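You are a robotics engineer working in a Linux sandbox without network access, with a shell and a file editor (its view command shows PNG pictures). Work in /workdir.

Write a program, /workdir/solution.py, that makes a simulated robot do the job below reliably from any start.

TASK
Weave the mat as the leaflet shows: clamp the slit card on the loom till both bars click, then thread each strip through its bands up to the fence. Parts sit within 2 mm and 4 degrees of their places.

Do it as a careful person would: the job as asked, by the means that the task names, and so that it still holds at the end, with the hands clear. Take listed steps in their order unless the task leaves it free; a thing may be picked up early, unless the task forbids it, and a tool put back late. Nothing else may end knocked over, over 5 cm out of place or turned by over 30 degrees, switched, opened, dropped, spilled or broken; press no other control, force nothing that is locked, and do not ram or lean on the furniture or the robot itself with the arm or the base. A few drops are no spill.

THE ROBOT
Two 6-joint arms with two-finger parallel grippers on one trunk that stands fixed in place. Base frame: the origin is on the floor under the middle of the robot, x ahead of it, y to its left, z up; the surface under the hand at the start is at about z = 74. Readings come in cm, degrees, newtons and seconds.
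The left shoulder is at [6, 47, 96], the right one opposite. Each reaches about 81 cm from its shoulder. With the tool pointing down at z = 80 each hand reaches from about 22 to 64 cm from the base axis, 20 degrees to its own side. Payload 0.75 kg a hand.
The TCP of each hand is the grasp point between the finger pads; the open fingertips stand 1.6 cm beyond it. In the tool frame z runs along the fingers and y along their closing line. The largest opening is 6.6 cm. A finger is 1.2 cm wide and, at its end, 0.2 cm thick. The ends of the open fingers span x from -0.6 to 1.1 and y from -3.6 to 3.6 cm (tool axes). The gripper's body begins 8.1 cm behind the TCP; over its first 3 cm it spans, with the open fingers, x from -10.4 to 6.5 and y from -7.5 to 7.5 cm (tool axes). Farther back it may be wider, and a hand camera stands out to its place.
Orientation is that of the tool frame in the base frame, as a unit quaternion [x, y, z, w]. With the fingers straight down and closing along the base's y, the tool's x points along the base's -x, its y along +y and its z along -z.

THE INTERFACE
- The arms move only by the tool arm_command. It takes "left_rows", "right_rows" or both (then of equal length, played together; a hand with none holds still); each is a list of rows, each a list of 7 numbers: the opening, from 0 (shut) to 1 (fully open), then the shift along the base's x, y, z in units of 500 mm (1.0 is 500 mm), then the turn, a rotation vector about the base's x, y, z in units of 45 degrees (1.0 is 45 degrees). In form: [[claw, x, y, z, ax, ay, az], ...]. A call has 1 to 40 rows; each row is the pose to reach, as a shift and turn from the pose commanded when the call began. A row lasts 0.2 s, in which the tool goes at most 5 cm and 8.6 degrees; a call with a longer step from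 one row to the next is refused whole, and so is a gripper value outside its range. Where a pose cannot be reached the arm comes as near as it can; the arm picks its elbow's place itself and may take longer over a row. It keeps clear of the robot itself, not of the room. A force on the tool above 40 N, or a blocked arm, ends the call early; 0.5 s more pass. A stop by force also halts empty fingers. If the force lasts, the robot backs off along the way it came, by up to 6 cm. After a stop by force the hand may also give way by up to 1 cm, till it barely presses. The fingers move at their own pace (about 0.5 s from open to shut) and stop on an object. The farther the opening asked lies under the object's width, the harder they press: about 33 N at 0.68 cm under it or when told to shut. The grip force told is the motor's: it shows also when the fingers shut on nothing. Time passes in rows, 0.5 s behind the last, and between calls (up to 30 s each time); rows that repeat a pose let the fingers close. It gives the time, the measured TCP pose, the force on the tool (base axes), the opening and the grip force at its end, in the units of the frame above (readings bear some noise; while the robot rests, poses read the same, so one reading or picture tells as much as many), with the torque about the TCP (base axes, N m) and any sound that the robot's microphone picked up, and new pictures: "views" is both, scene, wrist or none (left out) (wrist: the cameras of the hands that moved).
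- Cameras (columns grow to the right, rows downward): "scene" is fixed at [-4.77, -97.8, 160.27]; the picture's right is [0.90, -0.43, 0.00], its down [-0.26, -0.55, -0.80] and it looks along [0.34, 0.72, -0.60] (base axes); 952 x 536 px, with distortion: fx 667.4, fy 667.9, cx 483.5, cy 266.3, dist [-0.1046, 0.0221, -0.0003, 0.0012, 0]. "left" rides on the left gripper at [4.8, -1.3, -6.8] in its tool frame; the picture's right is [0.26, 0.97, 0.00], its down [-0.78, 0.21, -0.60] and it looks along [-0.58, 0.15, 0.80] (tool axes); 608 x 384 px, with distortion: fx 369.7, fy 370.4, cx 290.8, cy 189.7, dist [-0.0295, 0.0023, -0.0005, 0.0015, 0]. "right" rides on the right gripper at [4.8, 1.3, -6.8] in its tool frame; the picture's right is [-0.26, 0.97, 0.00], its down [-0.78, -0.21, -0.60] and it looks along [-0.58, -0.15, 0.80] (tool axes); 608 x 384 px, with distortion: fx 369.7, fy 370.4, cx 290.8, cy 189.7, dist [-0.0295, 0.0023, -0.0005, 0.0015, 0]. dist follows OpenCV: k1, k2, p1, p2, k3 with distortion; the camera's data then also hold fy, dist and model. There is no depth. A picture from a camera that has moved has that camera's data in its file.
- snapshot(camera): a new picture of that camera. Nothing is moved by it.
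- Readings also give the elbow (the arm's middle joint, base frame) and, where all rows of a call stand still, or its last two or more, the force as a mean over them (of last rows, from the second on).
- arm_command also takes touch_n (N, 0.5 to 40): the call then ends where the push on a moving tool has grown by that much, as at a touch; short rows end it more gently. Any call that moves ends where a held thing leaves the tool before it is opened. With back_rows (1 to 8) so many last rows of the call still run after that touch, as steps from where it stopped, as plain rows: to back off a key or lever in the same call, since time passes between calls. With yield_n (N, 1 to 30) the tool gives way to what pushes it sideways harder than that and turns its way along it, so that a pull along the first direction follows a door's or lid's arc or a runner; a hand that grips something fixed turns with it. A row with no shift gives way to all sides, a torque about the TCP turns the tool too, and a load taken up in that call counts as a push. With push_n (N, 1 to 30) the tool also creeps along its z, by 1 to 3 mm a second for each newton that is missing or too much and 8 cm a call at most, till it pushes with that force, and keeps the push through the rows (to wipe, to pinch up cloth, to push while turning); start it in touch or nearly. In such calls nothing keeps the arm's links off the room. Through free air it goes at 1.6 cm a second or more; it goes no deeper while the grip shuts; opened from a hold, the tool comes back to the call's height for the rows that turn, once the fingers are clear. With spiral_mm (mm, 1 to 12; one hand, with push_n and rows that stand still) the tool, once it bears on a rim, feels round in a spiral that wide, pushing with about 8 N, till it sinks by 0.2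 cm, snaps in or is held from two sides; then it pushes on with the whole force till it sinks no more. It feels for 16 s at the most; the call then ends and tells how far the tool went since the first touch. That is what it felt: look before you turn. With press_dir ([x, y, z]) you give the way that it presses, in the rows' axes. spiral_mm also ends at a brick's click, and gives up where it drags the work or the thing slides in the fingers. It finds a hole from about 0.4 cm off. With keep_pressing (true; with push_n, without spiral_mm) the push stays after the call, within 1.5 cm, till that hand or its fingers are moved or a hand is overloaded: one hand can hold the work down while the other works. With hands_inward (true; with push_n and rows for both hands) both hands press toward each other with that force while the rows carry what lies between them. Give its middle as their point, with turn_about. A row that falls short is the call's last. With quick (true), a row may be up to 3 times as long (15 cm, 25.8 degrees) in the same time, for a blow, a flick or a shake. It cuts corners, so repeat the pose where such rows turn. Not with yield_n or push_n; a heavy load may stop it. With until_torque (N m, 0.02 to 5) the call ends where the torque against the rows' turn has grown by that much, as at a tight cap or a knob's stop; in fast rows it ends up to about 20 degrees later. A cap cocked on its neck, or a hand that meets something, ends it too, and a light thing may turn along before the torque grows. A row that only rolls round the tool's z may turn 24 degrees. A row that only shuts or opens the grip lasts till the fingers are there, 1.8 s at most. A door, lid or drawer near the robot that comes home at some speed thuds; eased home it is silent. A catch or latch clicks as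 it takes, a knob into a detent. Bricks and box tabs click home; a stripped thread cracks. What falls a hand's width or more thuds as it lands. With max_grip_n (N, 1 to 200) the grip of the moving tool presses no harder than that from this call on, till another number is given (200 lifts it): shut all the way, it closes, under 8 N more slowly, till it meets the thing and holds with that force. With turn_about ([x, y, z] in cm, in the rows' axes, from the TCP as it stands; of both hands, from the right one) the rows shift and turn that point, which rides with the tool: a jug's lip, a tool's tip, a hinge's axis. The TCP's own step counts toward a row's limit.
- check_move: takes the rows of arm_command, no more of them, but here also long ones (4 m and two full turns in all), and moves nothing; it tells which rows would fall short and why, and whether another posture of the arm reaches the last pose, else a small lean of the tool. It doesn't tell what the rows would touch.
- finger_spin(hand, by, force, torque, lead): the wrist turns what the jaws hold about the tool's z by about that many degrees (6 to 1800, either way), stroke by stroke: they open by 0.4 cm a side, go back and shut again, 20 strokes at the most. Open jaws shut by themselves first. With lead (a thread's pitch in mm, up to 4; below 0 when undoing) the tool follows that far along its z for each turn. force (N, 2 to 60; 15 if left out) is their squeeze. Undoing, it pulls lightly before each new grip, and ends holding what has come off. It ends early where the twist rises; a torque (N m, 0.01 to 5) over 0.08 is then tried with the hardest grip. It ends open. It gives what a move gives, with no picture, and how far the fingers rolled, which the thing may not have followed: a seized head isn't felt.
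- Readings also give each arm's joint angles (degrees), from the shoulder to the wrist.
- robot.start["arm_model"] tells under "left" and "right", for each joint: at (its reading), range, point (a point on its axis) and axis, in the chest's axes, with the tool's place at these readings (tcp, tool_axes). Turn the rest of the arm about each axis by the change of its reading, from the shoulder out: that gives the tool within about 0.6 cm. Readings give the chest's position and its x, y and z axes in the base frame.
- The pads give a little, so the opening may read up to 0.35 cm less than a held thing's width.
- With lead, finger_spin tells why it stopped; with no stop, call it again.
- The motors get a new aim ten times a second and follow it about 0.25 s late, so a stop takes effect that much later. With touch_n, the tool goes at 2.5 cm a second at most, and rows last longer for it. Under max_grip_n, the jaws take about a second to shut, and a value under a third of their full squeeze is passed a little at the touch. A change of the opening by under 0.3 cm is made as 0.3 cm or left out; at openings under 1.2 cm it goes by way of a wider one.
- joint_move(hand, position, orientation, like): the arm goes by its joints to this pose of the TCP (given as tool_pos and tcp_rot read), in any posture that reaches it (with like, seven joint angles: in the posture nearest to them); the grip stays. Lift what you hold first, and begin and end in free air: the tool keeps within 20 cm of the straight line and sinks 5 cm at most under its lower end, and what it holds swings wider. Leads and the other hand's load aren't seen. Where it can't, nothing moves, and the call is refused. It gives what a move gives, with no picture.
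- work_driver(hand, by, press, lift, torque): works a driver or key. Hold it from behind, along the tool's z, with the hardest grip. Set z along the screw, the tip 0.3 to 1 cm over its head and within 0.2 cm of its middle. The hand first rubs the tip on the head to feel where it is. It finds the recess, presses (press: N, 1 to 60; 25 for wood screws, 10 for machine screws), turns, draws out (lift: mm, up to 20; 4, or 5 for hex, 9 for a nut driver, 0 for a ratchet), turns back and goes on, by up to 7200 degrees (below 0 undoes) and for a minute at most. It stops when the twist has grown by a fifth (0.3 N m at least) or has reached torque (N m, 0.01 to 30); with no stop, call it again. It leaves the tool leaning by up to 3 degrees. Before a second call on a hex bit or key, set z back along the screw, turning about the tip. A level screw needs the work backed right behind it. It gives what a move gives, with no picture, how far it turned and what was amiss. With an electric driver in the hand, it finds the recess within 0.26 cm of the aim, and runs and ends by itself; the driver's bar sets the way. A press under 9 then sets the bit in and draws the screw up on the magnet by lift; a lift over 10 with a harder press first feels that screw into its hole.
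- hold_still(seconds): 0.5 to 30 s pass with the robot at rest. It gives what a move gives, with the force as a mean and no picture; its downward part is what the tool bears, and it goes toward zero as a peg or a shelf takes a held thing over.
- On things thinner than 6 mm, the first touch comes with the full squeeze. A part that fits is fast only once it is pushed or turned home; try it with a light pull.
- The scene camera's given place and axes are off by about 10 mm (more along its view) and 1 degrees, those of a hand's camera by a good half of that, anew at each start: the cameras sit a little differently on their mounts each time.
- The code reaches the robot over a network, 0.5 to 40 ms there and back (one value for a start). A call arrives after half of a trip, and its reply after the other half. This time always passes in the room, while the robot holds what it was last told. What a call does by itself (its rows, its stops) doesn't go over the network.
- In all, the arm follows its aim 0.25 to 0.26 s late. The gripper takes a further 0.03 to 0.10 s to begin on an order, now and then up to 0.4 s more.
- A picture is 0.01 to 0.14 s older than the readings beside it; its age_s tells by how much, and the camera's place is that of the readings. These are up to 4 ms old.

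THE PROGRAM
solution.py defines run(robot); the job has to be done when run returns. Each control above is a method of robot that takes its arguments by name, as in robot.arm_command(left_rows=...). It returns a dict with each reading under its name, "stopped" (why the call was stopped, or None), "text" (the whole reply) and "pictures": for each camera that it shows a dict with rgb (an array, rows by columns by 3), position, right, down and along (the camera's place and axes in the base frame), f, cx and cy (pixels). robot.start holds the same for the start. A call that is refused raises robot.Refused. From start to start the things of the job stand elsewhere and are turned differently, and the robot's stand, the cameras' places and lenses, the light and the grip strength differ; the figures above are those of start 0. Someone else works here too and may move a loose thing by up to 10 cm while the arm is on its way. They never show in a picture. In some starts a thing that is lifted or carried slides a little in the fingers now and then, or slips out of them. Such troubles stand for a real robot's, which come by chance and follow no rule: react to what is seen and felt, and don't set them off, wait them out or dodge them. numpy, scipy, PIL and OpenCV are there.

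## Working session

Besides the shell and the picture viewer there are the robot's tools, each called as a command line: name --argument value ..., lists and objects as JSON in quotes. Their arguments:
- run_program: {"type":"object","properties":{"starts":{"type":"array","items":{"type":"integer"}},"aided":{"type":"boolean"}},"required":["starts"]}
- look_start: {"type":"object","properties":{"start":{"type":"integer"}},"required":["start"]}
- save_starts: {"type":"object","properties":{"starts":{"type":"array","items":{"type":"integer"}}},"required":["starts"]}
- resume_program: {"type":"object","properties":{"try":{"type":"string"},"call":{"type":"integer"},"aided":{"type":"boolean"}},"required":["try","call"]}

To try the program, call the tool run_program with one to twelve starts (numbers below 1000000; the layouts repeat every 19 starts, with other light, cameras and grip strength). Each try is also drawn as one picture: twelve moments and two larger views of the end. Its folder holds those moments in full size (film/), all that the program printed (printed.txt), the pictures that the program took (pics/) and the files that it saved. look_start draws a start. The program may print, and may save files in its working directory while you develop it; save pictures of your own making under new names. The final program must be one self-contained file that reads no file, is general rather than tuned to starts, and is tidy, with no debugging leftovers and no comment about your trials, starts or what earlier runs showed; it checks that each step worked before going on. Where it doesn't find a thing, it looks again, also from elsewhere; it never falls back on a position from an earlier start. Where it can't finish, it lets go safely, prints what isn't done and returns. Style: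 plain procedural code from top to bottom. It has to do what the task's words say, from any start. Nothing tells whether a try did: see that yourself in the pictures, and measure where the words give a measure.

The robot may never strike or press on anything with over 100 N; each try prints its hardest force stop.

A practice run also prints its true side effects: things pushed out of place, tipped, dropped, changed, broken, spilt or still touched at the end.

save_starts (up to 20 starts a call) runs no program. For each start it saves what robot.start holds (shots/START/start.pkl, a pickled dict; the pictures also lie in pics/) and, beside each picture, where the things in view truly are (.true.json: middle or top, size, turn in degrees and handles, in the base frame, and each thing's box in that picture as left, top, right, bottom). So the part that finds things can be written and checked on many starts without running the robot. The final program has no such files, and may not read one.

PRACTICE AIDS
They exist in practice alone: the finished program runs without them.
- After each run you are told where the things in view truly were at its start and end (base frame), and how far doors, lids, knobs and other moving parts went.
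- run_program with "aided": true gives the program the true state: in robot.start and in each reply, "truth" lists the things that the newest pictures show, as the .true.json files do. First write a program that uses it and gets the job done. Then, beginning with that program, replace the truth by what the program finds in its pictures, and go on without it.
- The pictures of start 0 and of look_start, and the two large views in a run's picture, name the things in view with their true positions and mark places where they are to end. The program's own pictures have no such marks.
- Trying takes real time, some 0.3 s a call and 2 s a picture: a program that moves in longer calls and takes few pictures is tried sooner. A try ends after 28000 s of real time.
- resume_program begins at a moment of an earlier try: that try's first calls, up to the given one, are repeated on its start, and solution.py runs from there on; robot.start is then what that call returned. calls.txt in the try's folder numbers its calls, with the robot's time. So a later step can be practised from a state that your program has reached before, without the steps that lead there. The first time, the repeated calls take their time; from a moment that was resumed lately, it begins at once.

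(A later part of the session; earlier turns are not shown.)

```bash
cd /workdir && cat src/p9_task.py
```

```text
# ---------------------------------------------------------------- the steps of the job

PARTS = [f'{sort} {number}' for sort in (*LANES, 'bar') for number in (1, 2)] + ['card']
HOVER, ENTRY_Y = 3.2, -8.8


def begin(robot):
    """Starts all estimates, and finds each hand camera's place from the fingers in its picture."""
    ROBOT['robot'] = robot
    for hand in HANDS:
        picture = robot.start['pictures'][hand]
        axes = Rotation.from_matrix(np.transpose([picture['right'], picture['down'], picture['along']])).as_matrix()
        mount = inv(read_pose(robot.start, hand)) @ frame(picture['position'], axes)
        declare(hand + ' base', SHOULDER[hand], [.6, .6, .3, .007, .007, 0])
        declare(hand + ' arm', np.zeros(6), DEG * np.array([.9, .5, .5, 2.5, 2.5, 2.3]), hand + ' base')
        declare(hand + ' camera', mount, [.45, .45, .6, .008, .008, .008], hand)
        CLAW[hand] = 1.
    take_readings(robot.start)
    for hand in HANDS:
        track(take_view(hand, robot.start), hand, tries=10, share=.85)
        reset_aim(hand)
    declare('loom', shift(48, 0, BOARD_Z + LOOM_HEIGHT), np.ones(6))
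    declare('board', shift(z=-LOOM_HEIGHT), np.zeros(6), 'loom')
    MODEL['board'] = build(board_faces(), 5)
    for name in PARTS:
        declare(name, where('board'), np.zeros(6))


def survey():
    """Finds the loom, learns each arm's errors from views of it, and finds the parts."""
    if 'loom' not in MODEL:
        search(take_view('left'), 'loom')
    find('loom')
    for hand in HANDS:
        seen = 0
        for _ in range(8):
            if seen < 4:
                view = take_view(face('loom', hand))
                track(view, hand, tries=10, share=.85)
                seen += track(view, 'loom', tries=6, share=.6)
        if seen < 4:
            raise Trouble(f'the {hand} camera does not make out the loom')
        say(hand, POSE[hand + ' arm'] / DEG, show(inv(SHOULDER[hand]) @ POSE[hand + ' base']), show(where('loom')))  #D
    attach('board', None)
    for spot in spots():
        if not all(name in MODEL for name in PARTS):
            sweep(spot, PARTS)


def observe(hand, name, points, distance, times=1, **options):
    """Measures a thing against the loom, each time from another viewpoint."""
    points = np.vstack([points, some_points('loom', where('loom'))[::3]])
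    for _ in range(times + 3):
        aim_camera(hand, points, distance, **options)
        times -= look(hand, 'loom', name)
        if times == 0:
            return
    raise Trouble(f'the {name} is not to be seen at the loom')


def holding(name, T):
    """The tool's pose when the held thing has pose T on the loom."""
    return where('loom') @ T @ inv(POSE[name])


def way_in_hand(hand, name, ways):
    """The thing's last pose on the loom, along the best way that is open as it really sits in the fingers."""
    last = best_way(hand, name, inv(POSE[name]), ways, obstacles(name, 'loom', 'card'), .4)[1]
    if last is None:
        raise Trouble(f'the {name} sits askew in the fingers')
    return inv(where('loom')) @ last


def holes(name):
    return flat(PEGS if name == 'card' else [(0, -PEG_Y), (0, PEG_Y)], 0)


def on_pegs(name, goal):
    T = where(name, 'loom')
    near = np.linalg.norm((T - goal)[:2, 3]) < .4 and (T[0, 0] if name == 'card' else abs(T[1, 1])) > .997
    say('on pegs?', name, show(inv(goal) @ T))  #D
    return near and apply(T, holes(name))[:, 2].max() < PEG_HEIGHT - .25


def ways_onto_pegs(name, goal):
    ends = [np.eye(4)] if name == 'card' else [shift(z=.2), shift(z=.2) @ turn('z', np.pi)]
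    return sorted([way for end in ends for way in ways_down(name, where('loom') @ goal @ end, 5, .1)], key=lambda way: way[0])


def work_down(hand, name, low):
    """Lowers the held thing with a light push, and wiggles it where it catches on the pegs."""
    last = np.inf
    for enough in np.linspace(.15, .35, 24):
        above = (where(name, 'loom') - low)[2, 3]
        if above < enough:
            break
        caught = last - above < .1
        wiggle = RNG.uniform(-1, 1, 6) * [.1, .12, 0, 0, .03, .015] * caught
        glide(hand, holding(name, shift(z=above - .3) @ low @ step(wiggle)), free=False,
              lead=2 * caught * lead_per_newton(hand, [0, 0, -1]))
        say('down', show(inv(low) @ where(name, 'loom')), FORCE[hand])  #D
        last = above


def lower_onto_pegs(hand, name, goal):
    other, distance = OTHER[hand], 22 if name == 'card' else 16
    low = way_in_hand(hand, name, ways_onto_pegs(name, goal))
    hover, ready = (shift(z=z - low[2, 3]) @ low for z in (HOVER, PEG_HEIGHT + .35))
    say('low: roll', np.arccos(min(1, low[2, 2])) / DEG, 'slack', slack(hand, holding(name, ready)))  #D
    travel(hand, holding(name, hover))
    for _ in range(4):
        allow_slip(name, .05)
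        look(hand, name)
        observe(other, name, some_points(name, where('loom') @ ready), distance, times=2,
                work=[holding(name, ready), holding(name, low)])
        for _ in range(2):
            settle(hand, holding(name, ready), apply(POSE[name], holes(name)), within=.08)
            look(other, name)
        work_down(hand, name, low)
        allow_slip(name, .15)
        look(hand, name)
        if look(other, name) and on_pegs(name, goal):
            break
        glide(hand, shift(z=2.5) @ where(hand), free=False)
    else:
        raise Trouble(f'the {name} does not go onto the pegs')
    withdraw(hand)
    declare(name, goal, [.15, .15, .25, .03, .05, .02], 'loom')
    observe(other, name, some_points(name, where(name)), distance)


def put_on_pegs(name, goal):
    find(name)
    if not on_pegs(name, goal):
        SOUNDS.clear()
        lower_onto_pegs(fetch(name, ways_onto_pegs(name, goal)), name, goal)
    if not on_pegs(name, goal):
        raise Trouble(f'the {name} has not stayed on the pegs')
    attach(name, 'loom')
    PLACED[name] = goal


def press_bar(name, goal):
    """Presses a bar with shut fingertips, ever harder till it clicks: in its middle, else near its ends."""
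    for y in (0, -3.5, 3.5):
        if any('snap' in sound or 'click' in sound for sound in SOUNDS):
            return
        top, boxes = apply(where(name), [0, y, BAR_HEIGHT]), obstacles(name)
        options = [(hand, frame(top) @ turn('z', heading_to(hand, top)) @ fingertips(lean * DEG))
                   for lean in range(0, 60, 5) for hand in HANDS]
        hand, T = min(options, key=lambda option: strain(*option, 0, boxes))
        if not possible(hand, [T], 0, boxes):
            continue
        set_fingers(hand, 0)
        travel(hand, shift(z=3) @ T)
        if not look(hand, 'card'):
            observe(OTHER[hand], name, some_points(name, where(name)), 16, work=[where(hand), T])
            travel(hand, shift(z=3) @ T)
        settle(hand, shift(z=.4) @ T, within=.1)
        glide(hand, T, free=False)
        aim, per_newton, heard = AIM[hand], lead_per_newton(hand, [0, 0, -1]), len(SOUNDS)
        for force in range(5, 75, 5):
            play(hand, [aim + force * per_newton] * 2)
            say('press', force, where(hand)[:3, 3] - T[:3, 3], FORCE[hand])  #D
            if len(SOUNDS) > heard or np.linalg.norm(FORCE[hand]) > 33 or np.linalg.norm((where(hand) - T)[:3, 3]) > 1:
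                break
        play(hand, [aim])
        glide(hand, shift(z=1) @ T, free=False)
        withdraw(hand)
        allow_slip('loom', .1)
        for part in (name, 'card'):
            loosen(part, [.05, .05, .15, .01, .01, .005])
    if not any('snap' in sound or 'click' in sound for sound in SOUNDS):
        raise Trouble(f'the {name} has not clicked')


def in_lane(goal, tip, height=0.):
    """A strip's pose on the loom with its tip at that y."""
    return goal @ shift(0, tip - FENCE_Y, height)


def ways_along_lane(name, goal):
    """The fingers take a strip as near to the fence as their reach and the neighbours' tabs allow."""
    rests = [.3, .7, 1.1, 1.5, 1.9, 2.3, 3, 4, 5, 6.5]
    poses = [in_lane(goal, FENCE_Y - rest) for rest in rests] + [in_lane(goal, ENTRY_Y), in_lane(goal, ENTRY_Y, 2)]
    return [(rest / 3, [where('loom') @ T for T in poses[i:]]) for i, rest in enumerate(rests)]


def under_bands(view, name, goal):
    """Whether the raised bands of the lane show white between the stretches where the strip shows."""
    lane = round(goal[0, 3] / LANE_PITCH + 2.5)
    raised = (np.arange(7) + lane) % 2 == 1
    points = apply(where('loom', view['camera']), [(goal[0, 3], 2 * band - 6, .6 if up else .35) for band, up in enumerate(raised)])
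    shown = in_sight(view, points) & (cast(scene_in(view, name), points)[0] > .97)
    tones = tone(lookup(view['rgb'], project(view, points)[None]))[0]
    steps = tones[shown & ~raised, None] - tones[shown & raised]
    say('bands', shown * 1, agreement(steps, unit(tone(COLOURS[kind(name)]) - tone(COLOURS['card']))).max(0, initial=0))  #D
    return steps.size == 0 or agreement(steps, unit(tone(COLOURS[kind(name)]) - tone(COLOURS['card']))).max(0).min() > .4


def tip_of(name):
    return where(name, 'loom')[1, 3] + STRIP_HALF


def slide(hand, name, goal, end, offset=0.):
    """Moves the held strip's tip along the lane; tells whether it got there.

    Any resistance swings the arm to one side, where the tip would wedge under a band. So the strip sets out
    by offset to the other side, and moves farther over when it is held back.
    """
    side, lead = np.sign(SHOULDER[hand][1, 3]), 0
    for tip in np.linspace(tip_of(name), end, int(abs(end - tip_of(name)) / .8) + 2)[1:]:
        for _ in range(4):
            T = shift(side * offset) @ in_lane(goal, tip, -.1)
            glide(hand, holding(name, shift(lead) @ T), .7, free=False)
            aside, behind = (T - where(name, 'loom'))[:2, 3]
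            say('slide', tip, (apply(where(name, 'loom'), [(0, 8.2, 0), (0, -8.2, 0)]) - goal[:3, 3]).ravel(), 'HELD' * int(behind >= .5))  #D
            if behind < .5:
                break
            offset += .2
        else:
            return False
        lead, offset = np.clip(lead + .4 * aside, -.35, .35), .9 * offset
    return True


def thread(hand, name, goal):
    """Slides the held strip under its bands, and lets it go in the middle of its lane."""
    other = OTHER[hand]
    last = way_in_hand(hand, name, ways_along_lane(name, goal))
    end, entry = last[1, 3] + STRIP_HALF, in_lane(goal, ENTRY_Y, .3)
    work = [holding(name, T) for T in (entry, in_lane(goal, 0), last)]
    travel(hand, holding(name, in_lane(goal, ENTRY_Y - .7, 1.2)))
    for offset in (.3, .5, 0, -.2):
        allow_slip(name, .05)
        look(hand, name)
        observe(other, name, some_points(name, where('loom') @ in_lane(goal, ENTRY_Y + 4)), 17, work=work,
                facing=where('loom')[:3, :3] @ [1, -.6, -1.1])
        settle(hand, holding(name, entry), apply(POSE[name], [(0, -8, 0), (0, 8, 0)]), within=.12, tries=4)
        through = slide(hand, name, goal, end, offset)
        for part in PLACED:
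            allow_slip(part, .04)
        if through:
            allow_slip(name, .05)
            loosen(name, [0, 0, 0, .01, 0, .01], shift(0, -STRIP_HALF))
            observe(other, name, some_points(name, where(name)), 16, work=[where(hand)], facing=[0, 0, -1])
            if under_bands(VIEW[other], name, goal):
                break
        slide(hand, name, goal, ENTRY_Y)
        glide(hand, holding(name, in_lane(goal, ENTRY_Y - .7, .8)))
    else:
        raise Trouble(f'the {name} does not go through its bands')
    for _ in range(6):
        say('centre', show(inv(goal) @ where(name, 'loom')))  #D
        if abs((where(name, 'loom') - goal)[0, 3]) < .04:
            break
        glide(hand, holding(name, in_lane(goal, end, -.05)), free=False)
    withdraw(hand)


def push_home(name, goal):
    """Pushes a threaded strip up to the fence with the front corner of the shut fingertips.

    If it lies off the middle of its lane, they then drag its tab sideways.
    """
    hand, boxes = nearer_hand(apply(where('loom'), [0, -30, 0])), obstacles(name)
    x, y, _ = apply(where(name, 'loom'), [0, -STRIP_HALF, 0])
    home, aside = FENCE_Y - 2 * STRIP_HALF, (goal - where(name, 'loom'))[0, 3]
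    drag = .27 * np.sign(aside) * (abs(aside) > .11)
    stations = [where('loom') @ shift(x - 1.3 * drag, along, PLATE_HEIGHT + z) for along, z in ((y - 1, 3), (y - 1, .5), (home, .5))]
    for skew, lean in ((skew * DEG, lean * DEG) for skew in sorted(range(-60, 61, 10), key=abs) for lean in range(30, 55, 5)):
        above, behind, end = poses = [T @ turn('z', np.pi / 2 + skew) @ shift(-.5 * np.cos(lean)) @ fingertips(lean) for T in stations]
        if possible(hand, poses, 0, boxes, 1.5):
            break
    else:
        raise Trouble(f'the {name} is out of reach')
    say('push', skew / DEG, lean / DEG)  #D
    set_fingers(hand, 0)
    travel(hand, above)
    look(hand)
    settle(hand, behind, within=.12, tries=4)
    glide(hand, end, .3, free=False)
    across, forward = where('loom')[:3, :2].T
    play(hand, [AIM[hand] + 4 * lead_per_newton(hand, forward)] * 3)
    say('pushed', (where(hand) - end)[:3, 3], FORCE[hand])  #D
    for _ in range(2 if drag else 0):
        glide(hand, frame(drag * across) @ where(hand), free=False, lead=4 * lead_per_newton(hand, forward))
        say('dragged', aside, (where(hand) - end)[:3, 3], FORCE[hand])  #D
    glide(hand, frame(-forward) @ where(hand), .5, free=False)
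    glide(hand, above)
    set_fingers(hand, 6.6)
    declare(name, goal, np.zeros(6), 'loom')


def is_threaded(name, goal):
    """Whether a strip that has just been found already runs under the bands of this lane."""
    along = length_threaded(name) > 9 and abs((where(name, 'loom') - goal)[0, 3]) < .5
    return along and len(MISHAPS) < 3 and under_bands(take_view(face(name)), name, goal)


def weave(name, goal):
    """Threads a strip unless that is done, and pushes it till it lies at the fence."""
    if PLACED.pop(name, None) is None:
        find(name)
        if not is_threaded(name, goal):
            thread(fetch(name, ways_along_lane(name, goal)), name, goal)
    for pushes in range(4):
        tip = tip_of(name)
        declare(name, in_lane(goal, tip), [.15, .3, .04, .004, .01, .015], 'loom')
        observe(nearer_hand(apply(where('loom'), [0, 30, 0])), name, some_points(name, where(name)), 15, times=1 + (tip > FENCE_Y - .2))
        miss = np.linalg.norm((goal - where(name, 'loom'))[:2, 3])
        say('HOME', pushes, name, show(inv(goal) @ where(name, 'loom')))  #D
        if miss < .12 + .03 * pushes:
            PLACED[name] = goal
            return
        push_home(name, goal)
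    raise Trouble(f'the {name} is not at its place')


def persist(action, *arguments):
    """Tries a step till it has worked, with empty hands and a new look at the loom after each mishap."""
    while len(MISHAPS) < 7:
        try:
            if MISHAPS and not ('loom' in MODEL and look(face('loom'), 'loom')):
                find('loom')
            action(*arguments)
            return MISHAPS.clear()
        except (Trouble, ROBOT['robot'].Refused) as trouble:
            print('Mishap:', trouble)
            say('TROUBLE', trouble)  #D
            MISHAPS.append(trouble)
            clear_hands()
    raise Trouble('too many mishaps')


def easiest(sort, ways, goal):
    """Of the parts of a sort that are left, the one that is most easily taken to this place."""
    left = [name for name in PARTS if kind(name) == sort and name not in PLACED]
    return min(left, key=lambda name: plan_grip(name, ways(name, goal))['cost'] if name in MODEL else np.inf)


def run(robot):
    jobs = [('card', 'on its pegs', np.eye(4), ways_onto_pegs, [put_on_pegs])]
    jobs += [('bar', f'on the {side} pegs', shift(x, 0, STOCK), ways_onto_pegs, [put_on_pegs, press_bar])
             for side, x in (('far', PEG_X), ('near', -PEG_X))]
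    jobs += [(colour, f'strip in lane {lane + 1}', shift(lane_x(lane), FENCE_Y - STRIP_HALF, PLATE_HEIGHT), ways_along_lane, [weave])
             for colour in LANES for lane in LANES[colour]]
    begin(robot)
    try:
        persist(survey)
        while jobs:
            sort, _, goal, ways, actions = jobs[0]
            name = easiest(sort, ways, goal)
            say('JOB', name, jobs[0][1])  #D
            for action in actions:
                persist(action, name, goal)
            jobs.pop(0)
        jobs.append(('strips', 'checked again at the fence'))
        for name, goal in list(PLACED.items()):
            if kind(name) in LANES:
                persist(weave, name, goal)
        print('The mat is woven.')
    except Trouble:
        print('Not done:', '; '.join(f'{sort} {place}' for sort, place, *_ in jobs))
    finally: finish_log()  #D
    clear_hands()
```

```bash
cd /workdir && cat src/p8_handle.py src/p7_find.py
```

```text
# ---------------------------------------------------------------- picking up and setting down
# A grip is the tool's pose in a thing's frame. A way is a cost and the poses that a held thing has to
# take, the lowest or last one first.

TAB_GAP, BAR_GAP, LIFT = 1.3, 2.6, 6.5
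TAKEN_FROM, MISHAPS = {}, []


def opening(name):
    return BAR_GAP if kind(name) == 'bar' else TAB_GAP


def fingertips(lean):
    """The tool with its fingertips standing on the origin, leaning towards x and closing along y."""
    return shift(z=.5 * abs(np.sin(lean))) @ pointing(0, lean) @ shift(-.35, 0, -1.6)


def grips(name):
    """The grips on a thing with their costs, cheapest first: bars by their sides, card and strips by a tab.

    After a mishap chance has a say, so that the same grip is not tried over and over.
    """
    if name == 'card':
        holds = [(0, shift(side * (CARD_HALF - STOCK / 2), 0, .5) @ turn('z', np.pi / 2)) for side in (-1, 1)]
    elif kind(name) == 'bar':
        holds = [((y / 5) ** 2, shift(0, y, .35) @ turn('z', np.pi / 2)) for y in (0, -2, 2, -3.5, 3.5, -5.5, 5.5)]
    else:
        holds = [(0, shift(0, STOCK / 2 - STRIP_HALF, .55))]
    return sorted([(cost + (lean / 30) ** 2 + RNG.uniform(0, len(MISHAPS)), hold @ turn('z', flip) @ fingertips(lean * DEG))
                   for cost, hold in holds for flip in (0, np.pi) for lean in range(-55, 56, 5)], key=lambda grip: grip[0])


def ways_down(name, T, easy_roll=20, axis=.35):
    """Ways to a pose from above. A bar may be rolled, which lets the hand lean across it and reach farther."""
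    ways = []
    for roll in sorted(range(-28, 29, 4), key=abs) if kind(name) == 'bar' else [0]:
        low = T @ shift(z=axis + .8 * abs(np.sin(roll * DEG))) @ turn('y', roll * DEG) @ shift(z=-axis)
        ways.append(((roll / easy_roll) ** 2, [low, shift(z=3) @ low]))
    return ways


def ways_up(name, grip):
    """Ways to take a thing. A far bar may also be met askew, since it swings square as the fingers shut."""
    pivot = frame(apply(grip, [.35, 0, 1.6]))
    return [(cost + (swing / 10) ** 2, poses) for swing in ((0, -15, 15) if kind(name) == 'bar' else [0])
            for cost, poses in ways_down(name, where(name) @ pivot @ turn('z', swing * DEG) @ inv(pivot))]


def best_way(hand, name, grip, ways, boxes, spare=.8):
    """The cost and last pose of the cheapest way with this grip; the cost is infinite if no way is open."""
    best = np.inf, None
    for cost, poses in ways:
        total = cost
        for T in poses:
            if total < best[0]:
                total = max(total, cost + strain(hand, T @ grip, opening(name), boxes, spare / (1 + len(MISHAPS))))
        if total < best[0]:
            best = total, poses[0]
    return best


def plan_grip(name, ways):
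    """The cheapest hand and grip that take the thing from where it lies along one of the ways."""
    boxes, best = obstacles(name), dict(cost=np.inf)
    for cost, grip in grips(name):
        for hand in HANDS if cost < best['cost'] else ():
            taking, low = best_way(hand, name, grip, ways_up(name, grip), boxes)
            if cost + taking < best['cost']:
                total = cost + taking + best_way(hand, name, grip, ways, boxes)[0]
                if total < best['cost']:
                    best = dict(cost=total, hand=hand, grip=grip, approach=inv(where(name)) @ low @ grip)
    return best


def free_places(name):
    """Poses for a thing on the board, those with room to spare first."""
    boxes = obstacles(name)
    places = [where('board') @ shift(x, y) @ turn('z', angle) for x, y, angle in RNG.uniform(-1, 1, (3000, 3)) * [15, 25, np.pi]]
    rooms = [room((some_points(name, T) * [1, 1, 0] + [0, 0, BOARD_Z + 1.7], 1.6), [part[2:] for part in boxes]) for T in places]
    return [places[i] for i in np.argsort(-np.minimum(rooms, 2), kind='stable') if rooms[i] > 0]


def stopover(name, ways, limit):
    """A place to take the thing to, from which a much better grip leads along one of the ways; or None."""
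    boxes, holds = obstacles(name), [(cost, hand, grip) for cost, grip in grips(name) for hand in HANDS]
    taking, placing = np.transpose([[cost + best_way(hand, name, grip, some, boxes)[0] for some in (ways_up(name, grip), ways)]
                                    for cost, hand, grip in holds])
    for T in free_places(name) if taking.min() + placing.min() + 4 < limit else ():
        there = ways_down(name, T)[:1]
        if all(any(best_way(hand, name, grip, there, boxes)[0] == 0 for (_, hand, grip), fit in zip(holds, fits) if fit)
               for fits in (placing < placing.min() + .5, taking < taking.min() + 2)):
            return T
    return None


def length_threaded(name):
    """How far a strip that lies along a lane has to be drawn back to be free of the bands."""
    T = where(name, 'loom')
    x, y, z = apply(T, [0, STRIP_HALF, 0])
    in_lane = kind(name) not in ('card', 'bar') and T[1, 1] > .98 and abs(x) < 7.4 and abs(z) < 1 and y < FENCE_Y + 1
    return max(y + 1 - BANDS_START, 0) * in_lane


def pick(name, plan):
    if plan['cost'] == np.inf:
        raise Trouble(f'no grip takes the {name} to its place')
    hand, grip, approach = plan['hand'], plan['grip'], plan['approach']
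    say('pick', name, hand, plan['cost'], 'lean', np.arccos(-grip[2, 2]) / DEG, apply(grip, [.35, 0, 1.6])[:2], 'roll', show(approach @ inv(grip))[4:])  #D
    travel(hand, shift(z=LIFT) @ where(name) @ approach)
    look(hand, name)
    set_fingers(hand, opening(name))
    settle(hand, shift(z=2) @ where(name) @ approach, within=.15)
    if not look(hand, name):
        raise Trouble(f'the {name} has been moved')
    TAKEN_FROM[name] = where(name)
    settle(hand, shift(z=1.8) @ where(name) @ approach, within=.15)
    settle(hand, where(name) @ approach, within=.08, tries=4)
    set_fingers(hand, 0)
    if (GAP[hand] > 1) != (kind(name) == 'bar'):
        raise Trouble(f'the fingers have missed the {name}')
    squared = step(twist(where(name, hand) @ grip) * [1, 0, 1, 0, 1, 0]) @ inv(grip)
    drawn = length_threaded(name)
    declare(name, squared, np.zeros(6), hand)
    loosen(name, [.15, .05, .2, .015, .04, .008] if kind(name) == 'bar' else [.12, .03, .12, .006, .03, .006], grip)
    if drawn:
        glide(hand, where(name) @ shift(0, -drawn) @ inv(squared), free=False)
    glide(hand, shift(z=LIFT) @ where(hand))
    if not look(hand, name):
        raise Trouble(f'the {name} is not in the fingers')
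    say('in hand', show(grip @ POSE[name]), GAP[hand])  #D
    return hand


def withdraw(hand):
    """Lets go, lifts the hand clear and opens it."""
    for name in held_by(hand):
        attach(name, 'loom' if np.abs(where(name, 'loom')[:2, 3]).max() < 11 else None)
        loosen(name, [.1, .1, .2, .02, .03, .01])
    if GAP[hand] < 6:
        set_fingers(hand, max(TAB_GAP, min(GAP[hand] + 1.1, BAR_GAP)))
        glide(hand, shift(z=LIFT) @ where(hand))
        set_fingers(hand, 6.6)


def set_down(hand, name, places):
    """Puts the held thing at the first of these places that the hand can get to."""
    boxes, grip = obstacles(name), inv(POSE[name])
    for T in places:
        ways = [way for drop in (.2, .6) for way in ways_down(name, shift(z=drop) @ T)[:7]]
        cost, low = best_way(hand, name, grip, ways, boxes, .2)
        if cost < BRUSHING:
            travel(hand, shift(z=LIFT) @ low @ grip)
            glide(hand, low @ grip, free=False)
            return withdraw(hand)
    raise Trouble(f'no place to set the {name} down')


def fetch(name, ways):
    """Picks a thing up so that it can follow one of the ways, by way of another place if need be; tells the hand."""
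    plan = plan_grip(name, ways)
    T = stopover(name, ways, plan['cost']) if plan['cost'] > 8 else None
    if T is not None:
        say('stopover', plan['cost'], show(T))  #D
        set_down(pick(name, plan_grip(name, ways_down(name, T)[:1])), name, [T] + free_places(name))
        find(name)
        plan = plan_grip(name, ways)
    return pick(name, plan)


def put_back(hand):
    """Returns what is carried to the board, best where it was taken; what already rests on the loom stays there."""
    for name in held_by(hand):
        if not length_threaded(name) and np.any(np.abs(where(name, 'loom')[:3, 3]) > [11, 11, 1.2]):
            glide(hand, shift(z=3) @ where(hand), free=False)
            set_down(hand, name, [TAKEN_FROM[name]] * int(TAKEN_FROM[name][2, 3] < BOARD_Z + .3) + free_places(name))


def go_to_rest(hand):
    travel(hand, rest_pose(hand))


def clear_hands():
    """Empties both hands and takes them up and aside, as far as that can be done."""
    for action in (put_back, withdraw, go_to_rest, reset_aim):
        for hand in HANDS:
            try:
                action(hand)
            except (Trouble, ROBOT['robot'].Refused) as trouble:
                print('While clearing the hands:', trouble)
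                say('CLEAR', trouble)  #D


# ---------------------------------------------------------------- looking and finding

CELL, HALF_MAP, TURNS = .35, 90, 72
BOARD_Z = TABLE_Z + BOARD_THICKNESS


def take_view(hand, reply=None):
    picture = (reply or ROBOT['robot'].snapshot(camera=hand))['pictures'][hand]
    centres, radii = spheres(OTHER[hand], JOINTS[OTHER[hand]])
    arm = apply(inv(where(hand + ' camera')), centres[:BODY]), radii[:BODY]
    VIEW[hand] = dict(prepare(picture), camera=hand + ' camera', arm=arm)
    note_view(VIEW[hand], picture)  #D
    return VIEW[hand]


def top_view(view, name, height, grounds):
    """A map of a level plane: its points, the slopes of their tones, and where one of the grounds should show."""
    camera, ticks = where(view['camera']), CELL * np.arange(-HALF_MAP, HALF_MAP)
    middle = camera[:3, 3] + camera[:3, 2] * (height - camera[2, 3]) / camera[2, 2]
    plane = middle + np.stack(np.meshgrid(ticks, ticks, 0, indexing='ij'), -1)[:, :, 0]
    seen = apply(inv(camera), plane)
    tones = cv2.GaussianBlur(tone(lookup(view['rgb'], project(view, seen))), (0, 0), .8)
    free = in_sight(view, seen.reshape(-1, 3)).reshape(seen.shape[:2]) & (np.linalg.norm(seen, axis=2) < 55)
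    free[free] = np.isin(STUFF, grounds)[cast(scene_in(view, name), seen[free])[1]]
    return plane, np.gradient(2.5 * tones, axis=(0, 1)), cv2.erode(free.astype(np.float32), np.ones((3, 3)))


def proposals(view, name, height, grounds, radius=np.inf):
    """Likely poses of a thing at about that height, from matching its outline all over the map round the loom."""
    model = MODEL[name]
    rim = np.nonzero(model['face'] == 0)[0]
    rim, own = rim[::len(rim) // 55], model['material'][0]
    points, along = model['points'][rim], model['along'][rim]
    outward = np.round(np.arctan2(-along[:, 0], along[:, 1]) * TURNS / (2 * np.pi)).astype(int)
    plane, (slope_x, slope_y), free = top_view(view, name, height + points[0, 2], grounds)
    steps = unit(TONES[own] - TONES[np.isin(MATERIALS, grounds + [MATERIALS[own] + ' side'])] + [1e-3, 0, 0])
    angles, maps, size = np.arange(TURNS) * 2 * np.pi / TURNS, [], len(free)
    for angle in angles:
        found = -np.cos(angle) * slope_x - np.sin(angle) * slope_y
        fits = np.maximum((found @ steps.T).max(2), 0) / (np.linalg.norm(found, axis=2) + .08)
        maps.append(np.pad(np.float32(free * (fits ** 2 - .2) / len(rim)), HALF_MAP))
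    scores = np.zeros((TURNS // 2, size, size), np.float32)
    for k, score in enumerate(scores):
        cells = np.round(apply(turn('z', angles[k]), points) / CELL).astype(int) + HALF_MAP
        for (i, j, _), way in zip(cells, outward):
            score += maps[(k + way) % TURNS][i:i + size, j:j + size]
    best, poses = scores.max(0) * (np.linalg.norm(plane - where('loom')[:3, 3], axis=2) < radius), []
    while len(poses) < 6 and best.max() > (.05 if name in ('loom', 'card') else .15):
        i, j = np.unravel_index(best.argmax(), best.shape)
        DEBUG.setdefault('scores', []).append(best.max())  #D
        poses.append(frame([*plane[i, j, :2], height]) @ turn('z', angles[scores[:, i, j].argmax()]))
        best[np.all(np.abs(apply(inv(poses[-1]), plane)) < [1.5, 12, 5], 2)] = 0
    return poses


def suppose(view, name, T, sigma):
    declare(name, inv(where(view['camera'])) @ T, sigma, view['camera'])
    attach(name, None)


def lay_level(name, height):
    """Takes in that the thing lies level at that height."""
    T, info = where(name), np.diag([0, 0, 1 / .04, 1 / .003, 1 / .003, 0]) ** 2
    level = frame([*T[:2, 3], height]) @ turn('z', np.arctan2(T[1, 0], T[0, 0]))
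    correct(name, None, info, info @ twist(inv(T) @ level))


def hue(rgb):
    return np.arctan2((rgb[0] + rgb[1]) / 2 - rgb[2], rgb[0] - rgb[1])


def plausible(name, fit):
    """Whether a fit shows enough of the thing, in its colour, and is not just its twin."""
    if fit['share'] < (.68 if name == 'loom' else .75) or fit['length'] < 200 or fit['extent'] < .6:
        return False
    colour, middle = COLOURS[MATERIALS[MODEL[name]['material'][0]]], apply(where(name), fit['d'][:3])
    twins = [where(other)[:3, 3] for other in MODEL if other != name and kind(other) == kind(name)]
    return ((name == 'card' or abs(hue(fit['colour']) - hue(colour)) < 16 * DEG)
            and all(np.linalg.norm((middle - twin) * [1, 1, .5]) > 1.5 for twin in twins))


def search(view, name):
    """Looks for a thing all over the view. Its estimate begins anew where it is found; otherwise it counts as lost."""
    guesses, MODEL[name] = [where(name)], shape_of(name)
    if name == 'loom':
        guesses += proposals(view, name, BOARD_Z + LOOM_HEIGHT, ['board', 'table'])
    else:
        guesses += proposals(view, name, BOARD_Z, ['board', 'table'])
        guesses += proposals(view, name, BOARD_Z + LOOM_HEIGHT + .5, ['board', 'wood', 'card'], 15)[:3]
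        guesses += proposals(view, name, BOARD_Z + LOOM_HEIGHT / 2, ['board', 'wood', 'card'], 24)[:2]
    finds, roll = [], .3 if kind(name) == 'bar' else .12
    level, sloping, leaning = [.5, .7, .1, .01, .01, .04], [.6, .7, .5, .06, .06, .04], [.8, 1, 1, .17, roll, .06]
    for odds, sigma, tries in ((1.5, level, 1), (1.1, sloping, 2), (1, leaning, 4)):
        for T in [guess @ turn('z', angle) for guess in guesses for angle in (0, np.pi)]:
            suppose(view, name, T, sigma)
            fit = measure(view, name, tries)
            if plausible(name, fit):
                finds.append((odds * merit(fit), fit, T, sigma))
        if name == 'loom' or any(fit['share'] > .9 for _, fit, _, _ in finds):
            break
    if not finds:
        suppose(view, name, guesses[0], np.zeros(6))
        del MODEL[name]
        return False
    _, fit, T, sigma = max(finds, key=lambda find: find[0])
    x, y, _ = apply(inv(where('board')) @ T, fit['d'][:3])
    may_hang_over = name != 'loom' and (x < -16 or abs(y) > 28)
    suppose(view, name, T, leaning if may_hang_over else sigma)
    accept(view, name, fit)
    heights = apply(where(name), MODEL[name]['a'] * [1, 1, 0])[:, 2]
    if name == 'loom':
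        lay_level(name, BOARD_Z + LOOM_HEIGHT)
    elif not may_hang_over and np.abs(heights - BOARD_Z).max() < .2:
        lay_level(name, BOARD_Z)
    say('found', name, show(where(name)), fit['share'], fit['length'])  #D
    return True


def allow_slip(name, size):
    """Allows for a slip of about that size: between the pads if the thing is held, else on its ground."""
    if PARENT[name] in HANDS:
        loosen(name, size * np.array([1, .05, 1, .02, .3, .02]), inv(POSE[name]))
    else:
        loosen(name, size * np.array([1, 1, .2, .02, .02, .1]))


def look(hand, *names):
    """Corrects by a new picture of the loom, the parts on it and the named things; tells whether these show."""
    view, seen = take_view(hand), set()
    for name in [name for name in dict.fromkeys(['loom', *PLACED, *names]) if name in MODEL]:
        shows = track(view, name)
        if name in names and not shows:
            allow_slip(name, .5)
            shows = track(view, name, tries=4, share=.72)
        if shows:
            seen |= {name, 'loom'} if name == 'card' and name in PLACED else {name}
    say('look', hand, names, 'MISSED %s' % (set(names) - seen) if set(names) - seen else '')  #D
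    return seen >= set(names)


def nearer_hand(point):
    return 'left' if point[1] > 0 else 'right'


def face(name, hand=None):
    """Turns a camera to the whole thing, and tells whose."""
    hand = hand or nearer_hand(where(name)[:3, 3])
    aim_camera(hand, some_points(name, where(name)), 25 if name in ('loom', 'card') else 19)
    return hand


def spots():
    return apply(where('board'), [(x, y, 0) for y in (-21, 21, 0, -34, 34) for x in (-3, 12, -18)])


def sweep(spot, names):
    """Looks round a spot on the table for those of the things that are lost."""
    hand = nearer_hand(spot)
    aim_camera(hand, spot + [(x, y, 0) for x in range(-10, 11, 4) for y in range(-10, 11, 4)], 27, facing=[0, 0, -1])
    look(hand)
    for name in names:
        if name not in MODEL:
            search(VIEW[hand], name)


def find(name):
    """Makes sure of where a thing lies; if it is not at its last place, looks ever farther off."""
    last = [*where(name)[:2, 3], BOARD_Z]
    for spot in sorted(np.vstack([spots(), last]), key=lambda spot: np.linalg.norm(spot - last)):
        if name not in MODEL:
            sweep(spot, [name])
        for _ in range(4):
            before = where(name)[:3, 3]
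            if name in MODEL and search(take_view(face(name)), name) and np.linalg.norm(where(name)[:3, 3] - before) < 1:
                return
        MODEL.pop(name, None)
    raise Trouble(f'the {name} is not to be found')
```

```bash
cd /workdir && cat src/p5_arms.py src/p6_plan.py
```

```text
# ---------------------------------------------------------------- driving the arms
# The joints sag under the arm's weight and stick by friction, so each aim leads its goal by both.

ROBOT, AIM, CLAW, BIAS, BAND, FORCE, VIEW, SOUNDS = {}, {}, {}, {}, {}, {}, {}, []
JOINT_SIGNS = {'left': [-1, 1, 1, -1, 1, -1], 'right': [1] * 6}
STICKING = DEG * np.array([.25, .72, .4, .2, .13, .28])
SAG = DEG * np.array([0, .16, .16, .8, .5, 0]) * .0785
GIVE = DEG * np.array([.3, .16, .16, .8, .8, .8]) / 100


class Trouble(Exception):
    """A step went wrong."""


def held_by(hand):
    return [name for name in MODEL if PARENT[name] == hand]


def read_pose(reply, hand):
    return frame(reply[hand + '_tool_pos'], Rotation.from_quat(reply[hand + '_tcp_rot']).as_matrix())


def read_joints(reply, hand):
    """The joint angles that agree best with their own rounded readings and with those of the tool."""
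    q = DEG * (np.delete(reply[hand + '_joint angles'], 2) * JOINT_SIGNS[hand] - [0, 0, 90, 0, 0, 0])
    poses, weight = link_poses(q), np.repeat([.06, .9], 3)
    J = joint_motions(poses) * weight[:, None]
    miss = twist(inv(SHOULDER[hand] @ poses[6]) @ read_pose(reply, hand)) * weight
    return q + np.linalg.solve(J.T @ J + np.eye(6), J.T @ miss)


def take_readings(reply):
    for hand in HANDS:
        q = read_joints(reply, hand)
        loosen(hand + ' arm', .001 * np.sqrt(np.abs(q - JOINTS.get(hand, q))))
        declare(hand, np.eye(4), [.025, .025, .025, .001, .001, .001], hand + ' arm')
        JOINTS[hand], FORCE[hand] = q, np.array(reply[hand + '_contact_force'])
        if GAP.get(hand) != reply[hand + '_finger_gap']:
            GAP[hand] = reply[hand + '_finger_gap']
            MODEL[hand] = build(finger_faces(GAP[hand]), .1)
    if reply.get('heard'):
        SOUNDS.append(reply['heard'])
    note_reply(reply)  #D
    return reply


def aimed_pose(hand, q):
    return SHOULDER[hand] @ link_poses(q)[6]


def sag(q):
    poses = link_poses(q)
    elbow, wrist = poses[2][:3, 3], poses[3][:3, 3]
    weights = [(1, elbow / 2), (2, (elbow + wrist) / 2), (5, apply(poses[6], [1, 0, -11]))]
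    levers = [sum(centre - T[:3, 3] for link, centre in weights if link >= i) for i, T in enumerate(poses[:6])]
    axes = [T[:3, 'xyz'.index(axis)] for T, (_, axis) in zip(poses, LINKS)]
    return SAG * np.sum(np.cross(levers, [0, 0, -1]) * axes, 1)


def reset_aim(hand):
    """Puts the aim to where the arm is, since rows count from it."""
    AIM[hand], BIAS[hand], BAND[hand] = JOINTS[hand] - sag(JOINTS[hand]), np.zeros(6), STICKING
    T = aimed_pose(hand, AIM[hand])
    take_readings(ROBOT['robot'].joint_move(hand=hand, position=T[:3, 3].tolist(),
                                            orientation=Rotation.from_matrix(T[:3, :3]).as_quat().tolist()))


def play(hand, aims, pace=4., **options):
    """Moves the aim through these joint angles, by at most pace cm a row."""
    steps = [AIM[hand]]
    for aim in aims:
        rate = joint_motions(link_poses((aim + steps[-1]) / 2)) @ (aim - steps[-1])
        count = int(max(np.linalg.norm(rate[:3]) / pace, np.linalg.norm(rate[3:]) / (1.8 * pace * DEG))) + 1
        steps += list(np.linspace(steps[-1], aim, count + 1)[1:])
    while len(steps) > 1:
        start, rows = aimed_pose(hand, steps[0]), []
        while len(steps) > 1 and len(rows) < 40 and not (rows and np.linalg.norm(rows[-1][4:]) > 3.6):
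            steps.pop(0)
            T = aimed_pose(hand, steps[0])
            rows.append([CLAW[hand], *(T[:3, 3] - start[:3, 3]) / 50, *twist(T @ inv(start))[3:] / (45 * DEG)])
        AIM[hand] = steps[0]
        order = {hand + '_rows': np.array(rows).tolist(), **(options if len(steps) == 1 else {})}
        reply = take_readings(ROBOT['robot'].arm_command(**order))
        if reply['stopped'] or 'out of reach' in reply['text']:
            AIM.update({arm: JOINTS[arm] - sag(JOINTS[arm]) for arm in HANDS})
            for name in held_by('left') + held_by('right') if 'left the tool' in reply['text'] else ():
                attach(name, None)
                del MODEL[name]
            raise Trouble(f"the {hand} arm was stopped: {reply['stopped'] or 'out of reach'}")
    return reply


def follow(hand, goals, pace=4., free=True, lead=0, **options):
    """Moves the joints through these angles; in free air, learns how far the aim has to lead."""
    start, aims = JOINTS[hand], []
    for last, goal in zip([start] + goals, goals):
        way = np.clip((goal - last) / (.1 * DEG), -1, 1)
        aims.append(goal - sag(goal) + BIAS[hand] + BAND[hand] * way + lead)
    reply = play(hand, aims + aims[-1:], pace, **options)
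    if free:
        lag = AIM[hand] - JOINTS[hand] + sag(JOINTS[hand]) - BIAS[hand]
        slid = (np.abs(way) == 1) & ((JOINTS[hand] - last) * way > .1 * DEG)
        surprise = np.clip(lag - np.where(slid, BAND[hand] * way, np.clip(lag, -BAND[hand], BAND[hand])), -.4 * DEG, .4 * DEG)
        BIAS[hand] = np.clip(BIAS[hand] + .25 * surprise, -.6 * DEG, .6 * DEG)
        BAND[hand] = np.clip(BAND[hand] + .1 * surprise * way, .7 * STICKING, 1.3 * STICKING)
    return reply


def joints_at(hand, T):
    """The joint readings at which the tool truly has this pose, or comes nearest to it."""
    return joints_for(inv(POSE[hand + ' base']) @ T, POSE[hand + ' arm'])[0]


def slack(hand, T):
    """About how far inside the arm's reach a tool pose lies."""
    return joints_for(inv(POSE[hand + ' base']) @ T, POSE[hand + ' arm'])[1]


def tool_at(hand, q):
    return POSE[hand + ' base'] @ link_poses(q + POSE[hand + ' arm'])[6]


def glide(hand, T, pace=1.5, **options):
    """Moves the tool in a straight line."""
    start = where(hand)
    way = twist(inv(start) @ T)
    count = int(np.linalg.norm(way[:3]) / pace * 1.1) + 1
    goals = [joints_at(hand, start @ step(way * k / count)) for k in range(1, count + 1)]
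    return follow(hand, goals, max(pace, 1.5), **options)


def settle(hand, T, points=((0, 0, 1),), within=.06, tries=6):
    """Moves on until these points of the tool's frame are where the pose has them."""
    for i in range(tries):
        glide(hand, T)
        if np.abs(apply(where(hand), points) - apply(T, points)).max() < within:
            break
    say('settle', hand, i + 1, (apply(where(hand), points) - apply(T, points)).ravel())  #D


def lead_per_newton(hand, direction):
    """The change of the aim that makes the tool push that way by one newton more."""
    poses = link_poses(JOINTS[hand])
    return GIVE * (direction @ poses[6][:3, :3] @ joint_motions(poses)[:3])


def set_fingers(hand, gap, **options):
    CLAW[hand] = gap / 6.6
    return play(hand, [AIM[hand]] * 3, **options)


# ---------------------------------------------------------------- keeping clear, choosing viewpoints

HAND_SPHERES = ([(0, y, -7.7, 2.5) for y in (-5.8, -3, 0, 3, 5.8)] + [(-8, y, -11.3, 3) for y in (-1, 1)]
                + [(-4.5, 0, -12, 2.2), (0, 0, -11.5, 3.4), (0, 0, -16, 4)])
FINGER_SPHERES = np.linspace([(x, y, 1.6, .1) for x in (.84, -.15) for y in (0, .18)],
                             [(x, y, -4.4, .5) for x in (2, -2.3) for y in (.6, 2.8)], 11).reshape(-1, 4)
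BODY, ARM_MARGIN, BRUSHING = 17, 3., 50


def pointing(heading, lean=0., spin=0.):
    """Tool axes: fingers down, leaning towards the heading; spin 0 has the camera look that way."""
    return turn('z', heading) @ turn('y', -lean) @ turn('z', spin) @ turn('y', np.pi)


def heading_to(hand, point):
    x, y, _ = point - SHOULDER[hand][:3, 3]
    return np.arctan2(y, x)


def some_points(name, T):
    points = MODEL[name]['points']
    return apply(T, points[::len(points) // 50])


def spheres(hand, q, gap=None):
    """Spheres round forearm and hand (the first BODY ones) and fingers: at that gap, or as they are with their load."""
    poses = [POSE[hand + ' base'] @ T for T in link_poses(q + POSE[hand + ' arm'])]
    finger = FINGER_SPHERES + [0, (GAP[hand] if gap is None else gap) / 2, 0, 0]
    load = [np.insert(some_points(name, POSE[name]), 3, .1, 1) for name in held_by(hand) if gap is None]
    own = np.vstack([HAND_SPHERES, [*apply(POSE[hand + ' camera'], [0, 0, -.9]), 1.7], finger, finger * [1, -1, 1, 1], *load])
    centres = np.vstack([apply(poses[3], [(-x, 0, 0) for x in range(0, 31, 6)]), apply(poses[6], own[:, :3])])
    return centres, np.r_[[4] * 6, own[:, 3]]


def obstacles(*without):
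    """Boxes round table, leaflet, the clutter beside it, the robot's stand and the things: inverse poses and half sizes."""
    board = where('board')
    boxes = [(shift(z=TABLE_Z), (0, -90, -30), (130, 90, 0)), (board, (-18, -30, -9), (40, 30, -.15)),
             (board @ shift(19.5) @ turn('y', 36 * DEG), (0, -21.5, 0), (12, 21.5, 33.5)),
             (board, (2.5, -54, 0), (26, -33, 5.3)), (board, (2.5, -54, 0), (26, -35, 6.5)),
             (np.eye(4), (-20, -60, 0), (19.8, 60, 86.3)), *((SHOULDER[hand], (-10, -10, -20), (13, 10, -1.5)) for hand in HANDS)]
    boxes += [(where(name), *box) for name in MODEL if name not in without for box in MODEL[name].get('boxes', [])]
    return (np.array([inv(T @ frame(np.add(low, high) / 2)) for T, low, high in boxes]),
            np.array([np.subtract(high, low) / 2 for _, low, high in boxes]))


def room(body, boxes):
    """The least distance between spheres and boxes."""
    (centres, radii), (backs, halves) = body, boxes
    out = np.abs(centres @ backs[:, :3, :3].transpose(0, 2, 1) + backs[:, None, :3, 3]) - halves[:, None]
    return np.min(np.linalg.norm(np.maximum(out, 0), axis=2) + np.minimum(out.max(2), 0) - radii)


def apart(body, other):
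    """The least distance between two sets of spheres."""
    return np.min(np.linalg.norm(body[0][:, None] - other[0], axis=2) - body[1][:, None] - other[1])


def strain(hand, T, gap, boxes, spare=.8):
    """The cost of working at this pose: none well inside the reach, high where the hand may brush against
    something, infinite where it can't be."""
    reach = slack(hand, T)
    overlap = -room(spheres(hand, joints_at(hand, T), gap), boxes) if reach >= spare else np.inf
    return np.inf if overlap > .8 else .7 * max(0, 2.5 - reach) ** 2 + BRUSHING * (1 + overlap) * (overlap > 0)


def possible(hand, poses, gap, boxes, spare=.8):
    return all(strain(hand, T, gap, boxes, spare) < BRUSHING for T in poses)


def plan_path(hand, goal):
    """Joint angles along a way to the goal that is as straight and low as the things allow, or None."""
    start, boxes, other = JOINTS[hand], obstacles(*held_by(hand)), spheres(OTHER[hand], JOINTS[OTHER[hand]])
    middle = POSE[held_by(hand)[0]][:3, 3] if held_by(hand) else np.zeros(3)
    ends = [apply(tool_at(hand, q), middle) for q in (start, goal)]
    count = int(max(np.linalg.norm(ends[1] - ends[0]) / 3, np.abs(goal - start).max() / (6 * DEG))) + 2
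    margin = min(1, *(room(spheres(hand, q), boxes) - .1 for q in (start, goal)))
    spacing = min(ARM_MARGIN, apart(spheres(hand, start), other) - .1)
    inward = unit((SHOULDER[hand][:3, 3] - np.mean(ends, 0)) * [1, 1, 0])
    for lift, pull in ((0, 0), (2, 0), (4, 0), (4, 5), (8, 0), (8, 5), (8, 12), (14, 5), (14, 15)):
        path = []
        for s in np.linspace(0, 1, count + lift // 2 + pull // 2 + 1)[1:]:
            T = tool_at(hand, start + s * (goal - start))
            detour = ([0, 0, lift] + pull * inward) * min(1, 4 * s, 4 - 4 * s)
            q = joints_at(hand, frame(ends[0] + s * (ends[1] - ends[0]) + detour - apply(T, middle)) @ T)
            body, jump = spheres(hand, q), np.abs(q - ([start] + path)[-1]).max()
            if room(body, boxes) < margin or apart(body, other) < spacing or jump > 25 * DEG:
                break
            path.append(q)
        else:
            return path
    return None


def rest_pose(hand):
    side = np.sign(SHOULDER[hand][1, 3])
    return shift(30, 38 * side, 98) @ pointing(-20 * DEG * side)


def open_path(hand, T):
    """A path to the pose, or None; if need be the other arm makes way, and this one goes by its rest."""
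    for mover in (OTHER[hand], hand, None):
        path = plan_path(hand, joints_at(hand, T))
        if path:
            return path
        aside = mover and not held_by(mover) and plan_path(mover, joints_at(mover, rest_pose(mover)))
        if aside:
            say('make way', mover)  #D
            follow(mover, aside)
    return None


def travel(hand, T):
    """Takes the tool to a pose in free air."""
    path = open_path(hand, T)
    if not path:
        raise Trouble(f'no free way for the {hand} arm')
    follow(hand, path)


def share_in_sight(hand, T, points, blockers):
    """The share of the points that the hand's camera would show from this tool pose."""
    mount = POSE[hand + ' camera']
    back = inv(T @ mount)
    view, seen = dict(VIEW[hand], arm=(apply(back, blockers[0]), blockers[1])), apply(back, points)
    return np.mean(in_sight(view, seen) & (cast([(MODEL[hand], inv(mount))], seen)[0] > 1))


def aim_camera(hand, points, distance, facing=None, work=()):
    """Moves the hand to where its camera shows the points, clear of the other tool at its work poses.

    Unless it is told which way to face, the camera changes sides, so that two views in a row give depth.
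    """
    other, mount = OTHER[hand], POSE[hand + ' camera']
    work = list(work) + [where(other)] * len(held_by(other)) or [rest_pose(other)]
    bodies = [spheres(other, joints_at(other, T)) for T in work]
    blockers = spheres(other, joints_at(other, work[0]), GAP[other])
    facing = unit([*-.7 * unit(where(hand + ' camera')[:2, 2]), -1] if facing is None else facing)
    target, boxes, best, choices = np.mean(points, 0), obstacles(), -np.inf, []
    for _ in range(3000):
        side, lean, spin = DEG * RNG.uniform([-80, -10, -150], [80, 60, 150])
        T = pointing(heading_to(hand, target) + side, lean, spin)
        reach, sight = RNG.triangular(1, 1, 2.6), (T @ mount)[:3, :3] @ unit([0, RNG.uniform(-.3, 0), 1])
        T = frame(target - apply(T, mount[:3, 3]) - reach * distance * sight) @ T
        score = sight @ facing - .5 * reach
        if sight[2] < -.45 and score + 1.5 > best and slack(hand, T) > 1.3:
            q = joints_at(hand, T)
            body = spheres(hand, q)
            if room(body, boxes) > 2.5 and all(apart(body, worker) > ARM_MARGIN + 1.5 for worker in bodies):
                score += 1.5 * share_in_sight(hand, T, points, blockers) - .05 * np.abs(q - JOINTS[hand]).max()
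                best = max(best, score)
                choices.append((score, T))
    for _, T in sorted(choices, key=lambda choice: -choice[0]):
        path = plan_path(hand, joints_at(hand, T)) if held_by(other) else open_path(hand, T)
        if path:
            return follow(hand, path)
    raise Trouble(f'no viewpoint for the {hand} hand')
```

```bash
cd /workdir && cat t25.py && export OPENBLAS_NUM_THREADS=1 && (time timeout 560 python3 fake.py "[7]" 2>&1 | tail -30)
```

```text
import sys,re
from lib import *
# true tilt of each strip before the grip, after the lift and at the entry, with the believed roll in the hand
for run in sys.argv[1:]:
    L={e['n']:e['r']['truth'] for e in load(run) if 'r' in e and e['r'].get('truth')}
    def tilt(n,col):
        for k in (n,n-1,n-2):
            if k in L:
                t=L[k]; t=t['things'] if isinstance(t,dict) else t
                c=[x for x in t if col in x['name'] and 'strip' in x['name'] and x['centre'][2]>77.5]
                if c: return min(c,key=lambda x:x['centre'][1])['tilt']
    lines=open(f'runs/{run}/said.txt').read().split('\n'); out=[]; cur=None
    for l in lines:
        m=re.search(r'#(\d+) pick ((red|blue|yellow) \d) \w+ \S+ lean (\S+)',l)
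        if m: cur=dict(name=m.group(2),col=m.group(3),lean=m.group(4),held=0); out.append(cur)
        if ' pick bar' in l or ' pick card' in l: cur=None
        if cur is None: continue
        m=re.search(r'#(\d+) in hand (\[.*\])',l)
        if m: cur['roll']=eval(m.group(2))[4]; cur['lift']=tilt(int(m.group(1))-1,cur['col'])
        m=re.search(r'#(\d+) slide',l)
        if m and 'entry' not in cur: cur['entry']=tilt(int(m.group(1))-1,cur['col'])
        cur['held']+='HELD' in l
    print(run[1:],' | '.join('%s L%.0f b%.0f t%s>%s%s'%(c['name'][0],float(c['lean']),c['roll'],c['lift'],c['entry'],' H%d'%c['held'] if c['held'] else '') for c in out if 'entry' in c))
The mat is woven.
7 calls 425 pics 125 robot 912 cpu 51
real	0m51.731s
user	0m51.646s
sys	0m0.160s
```

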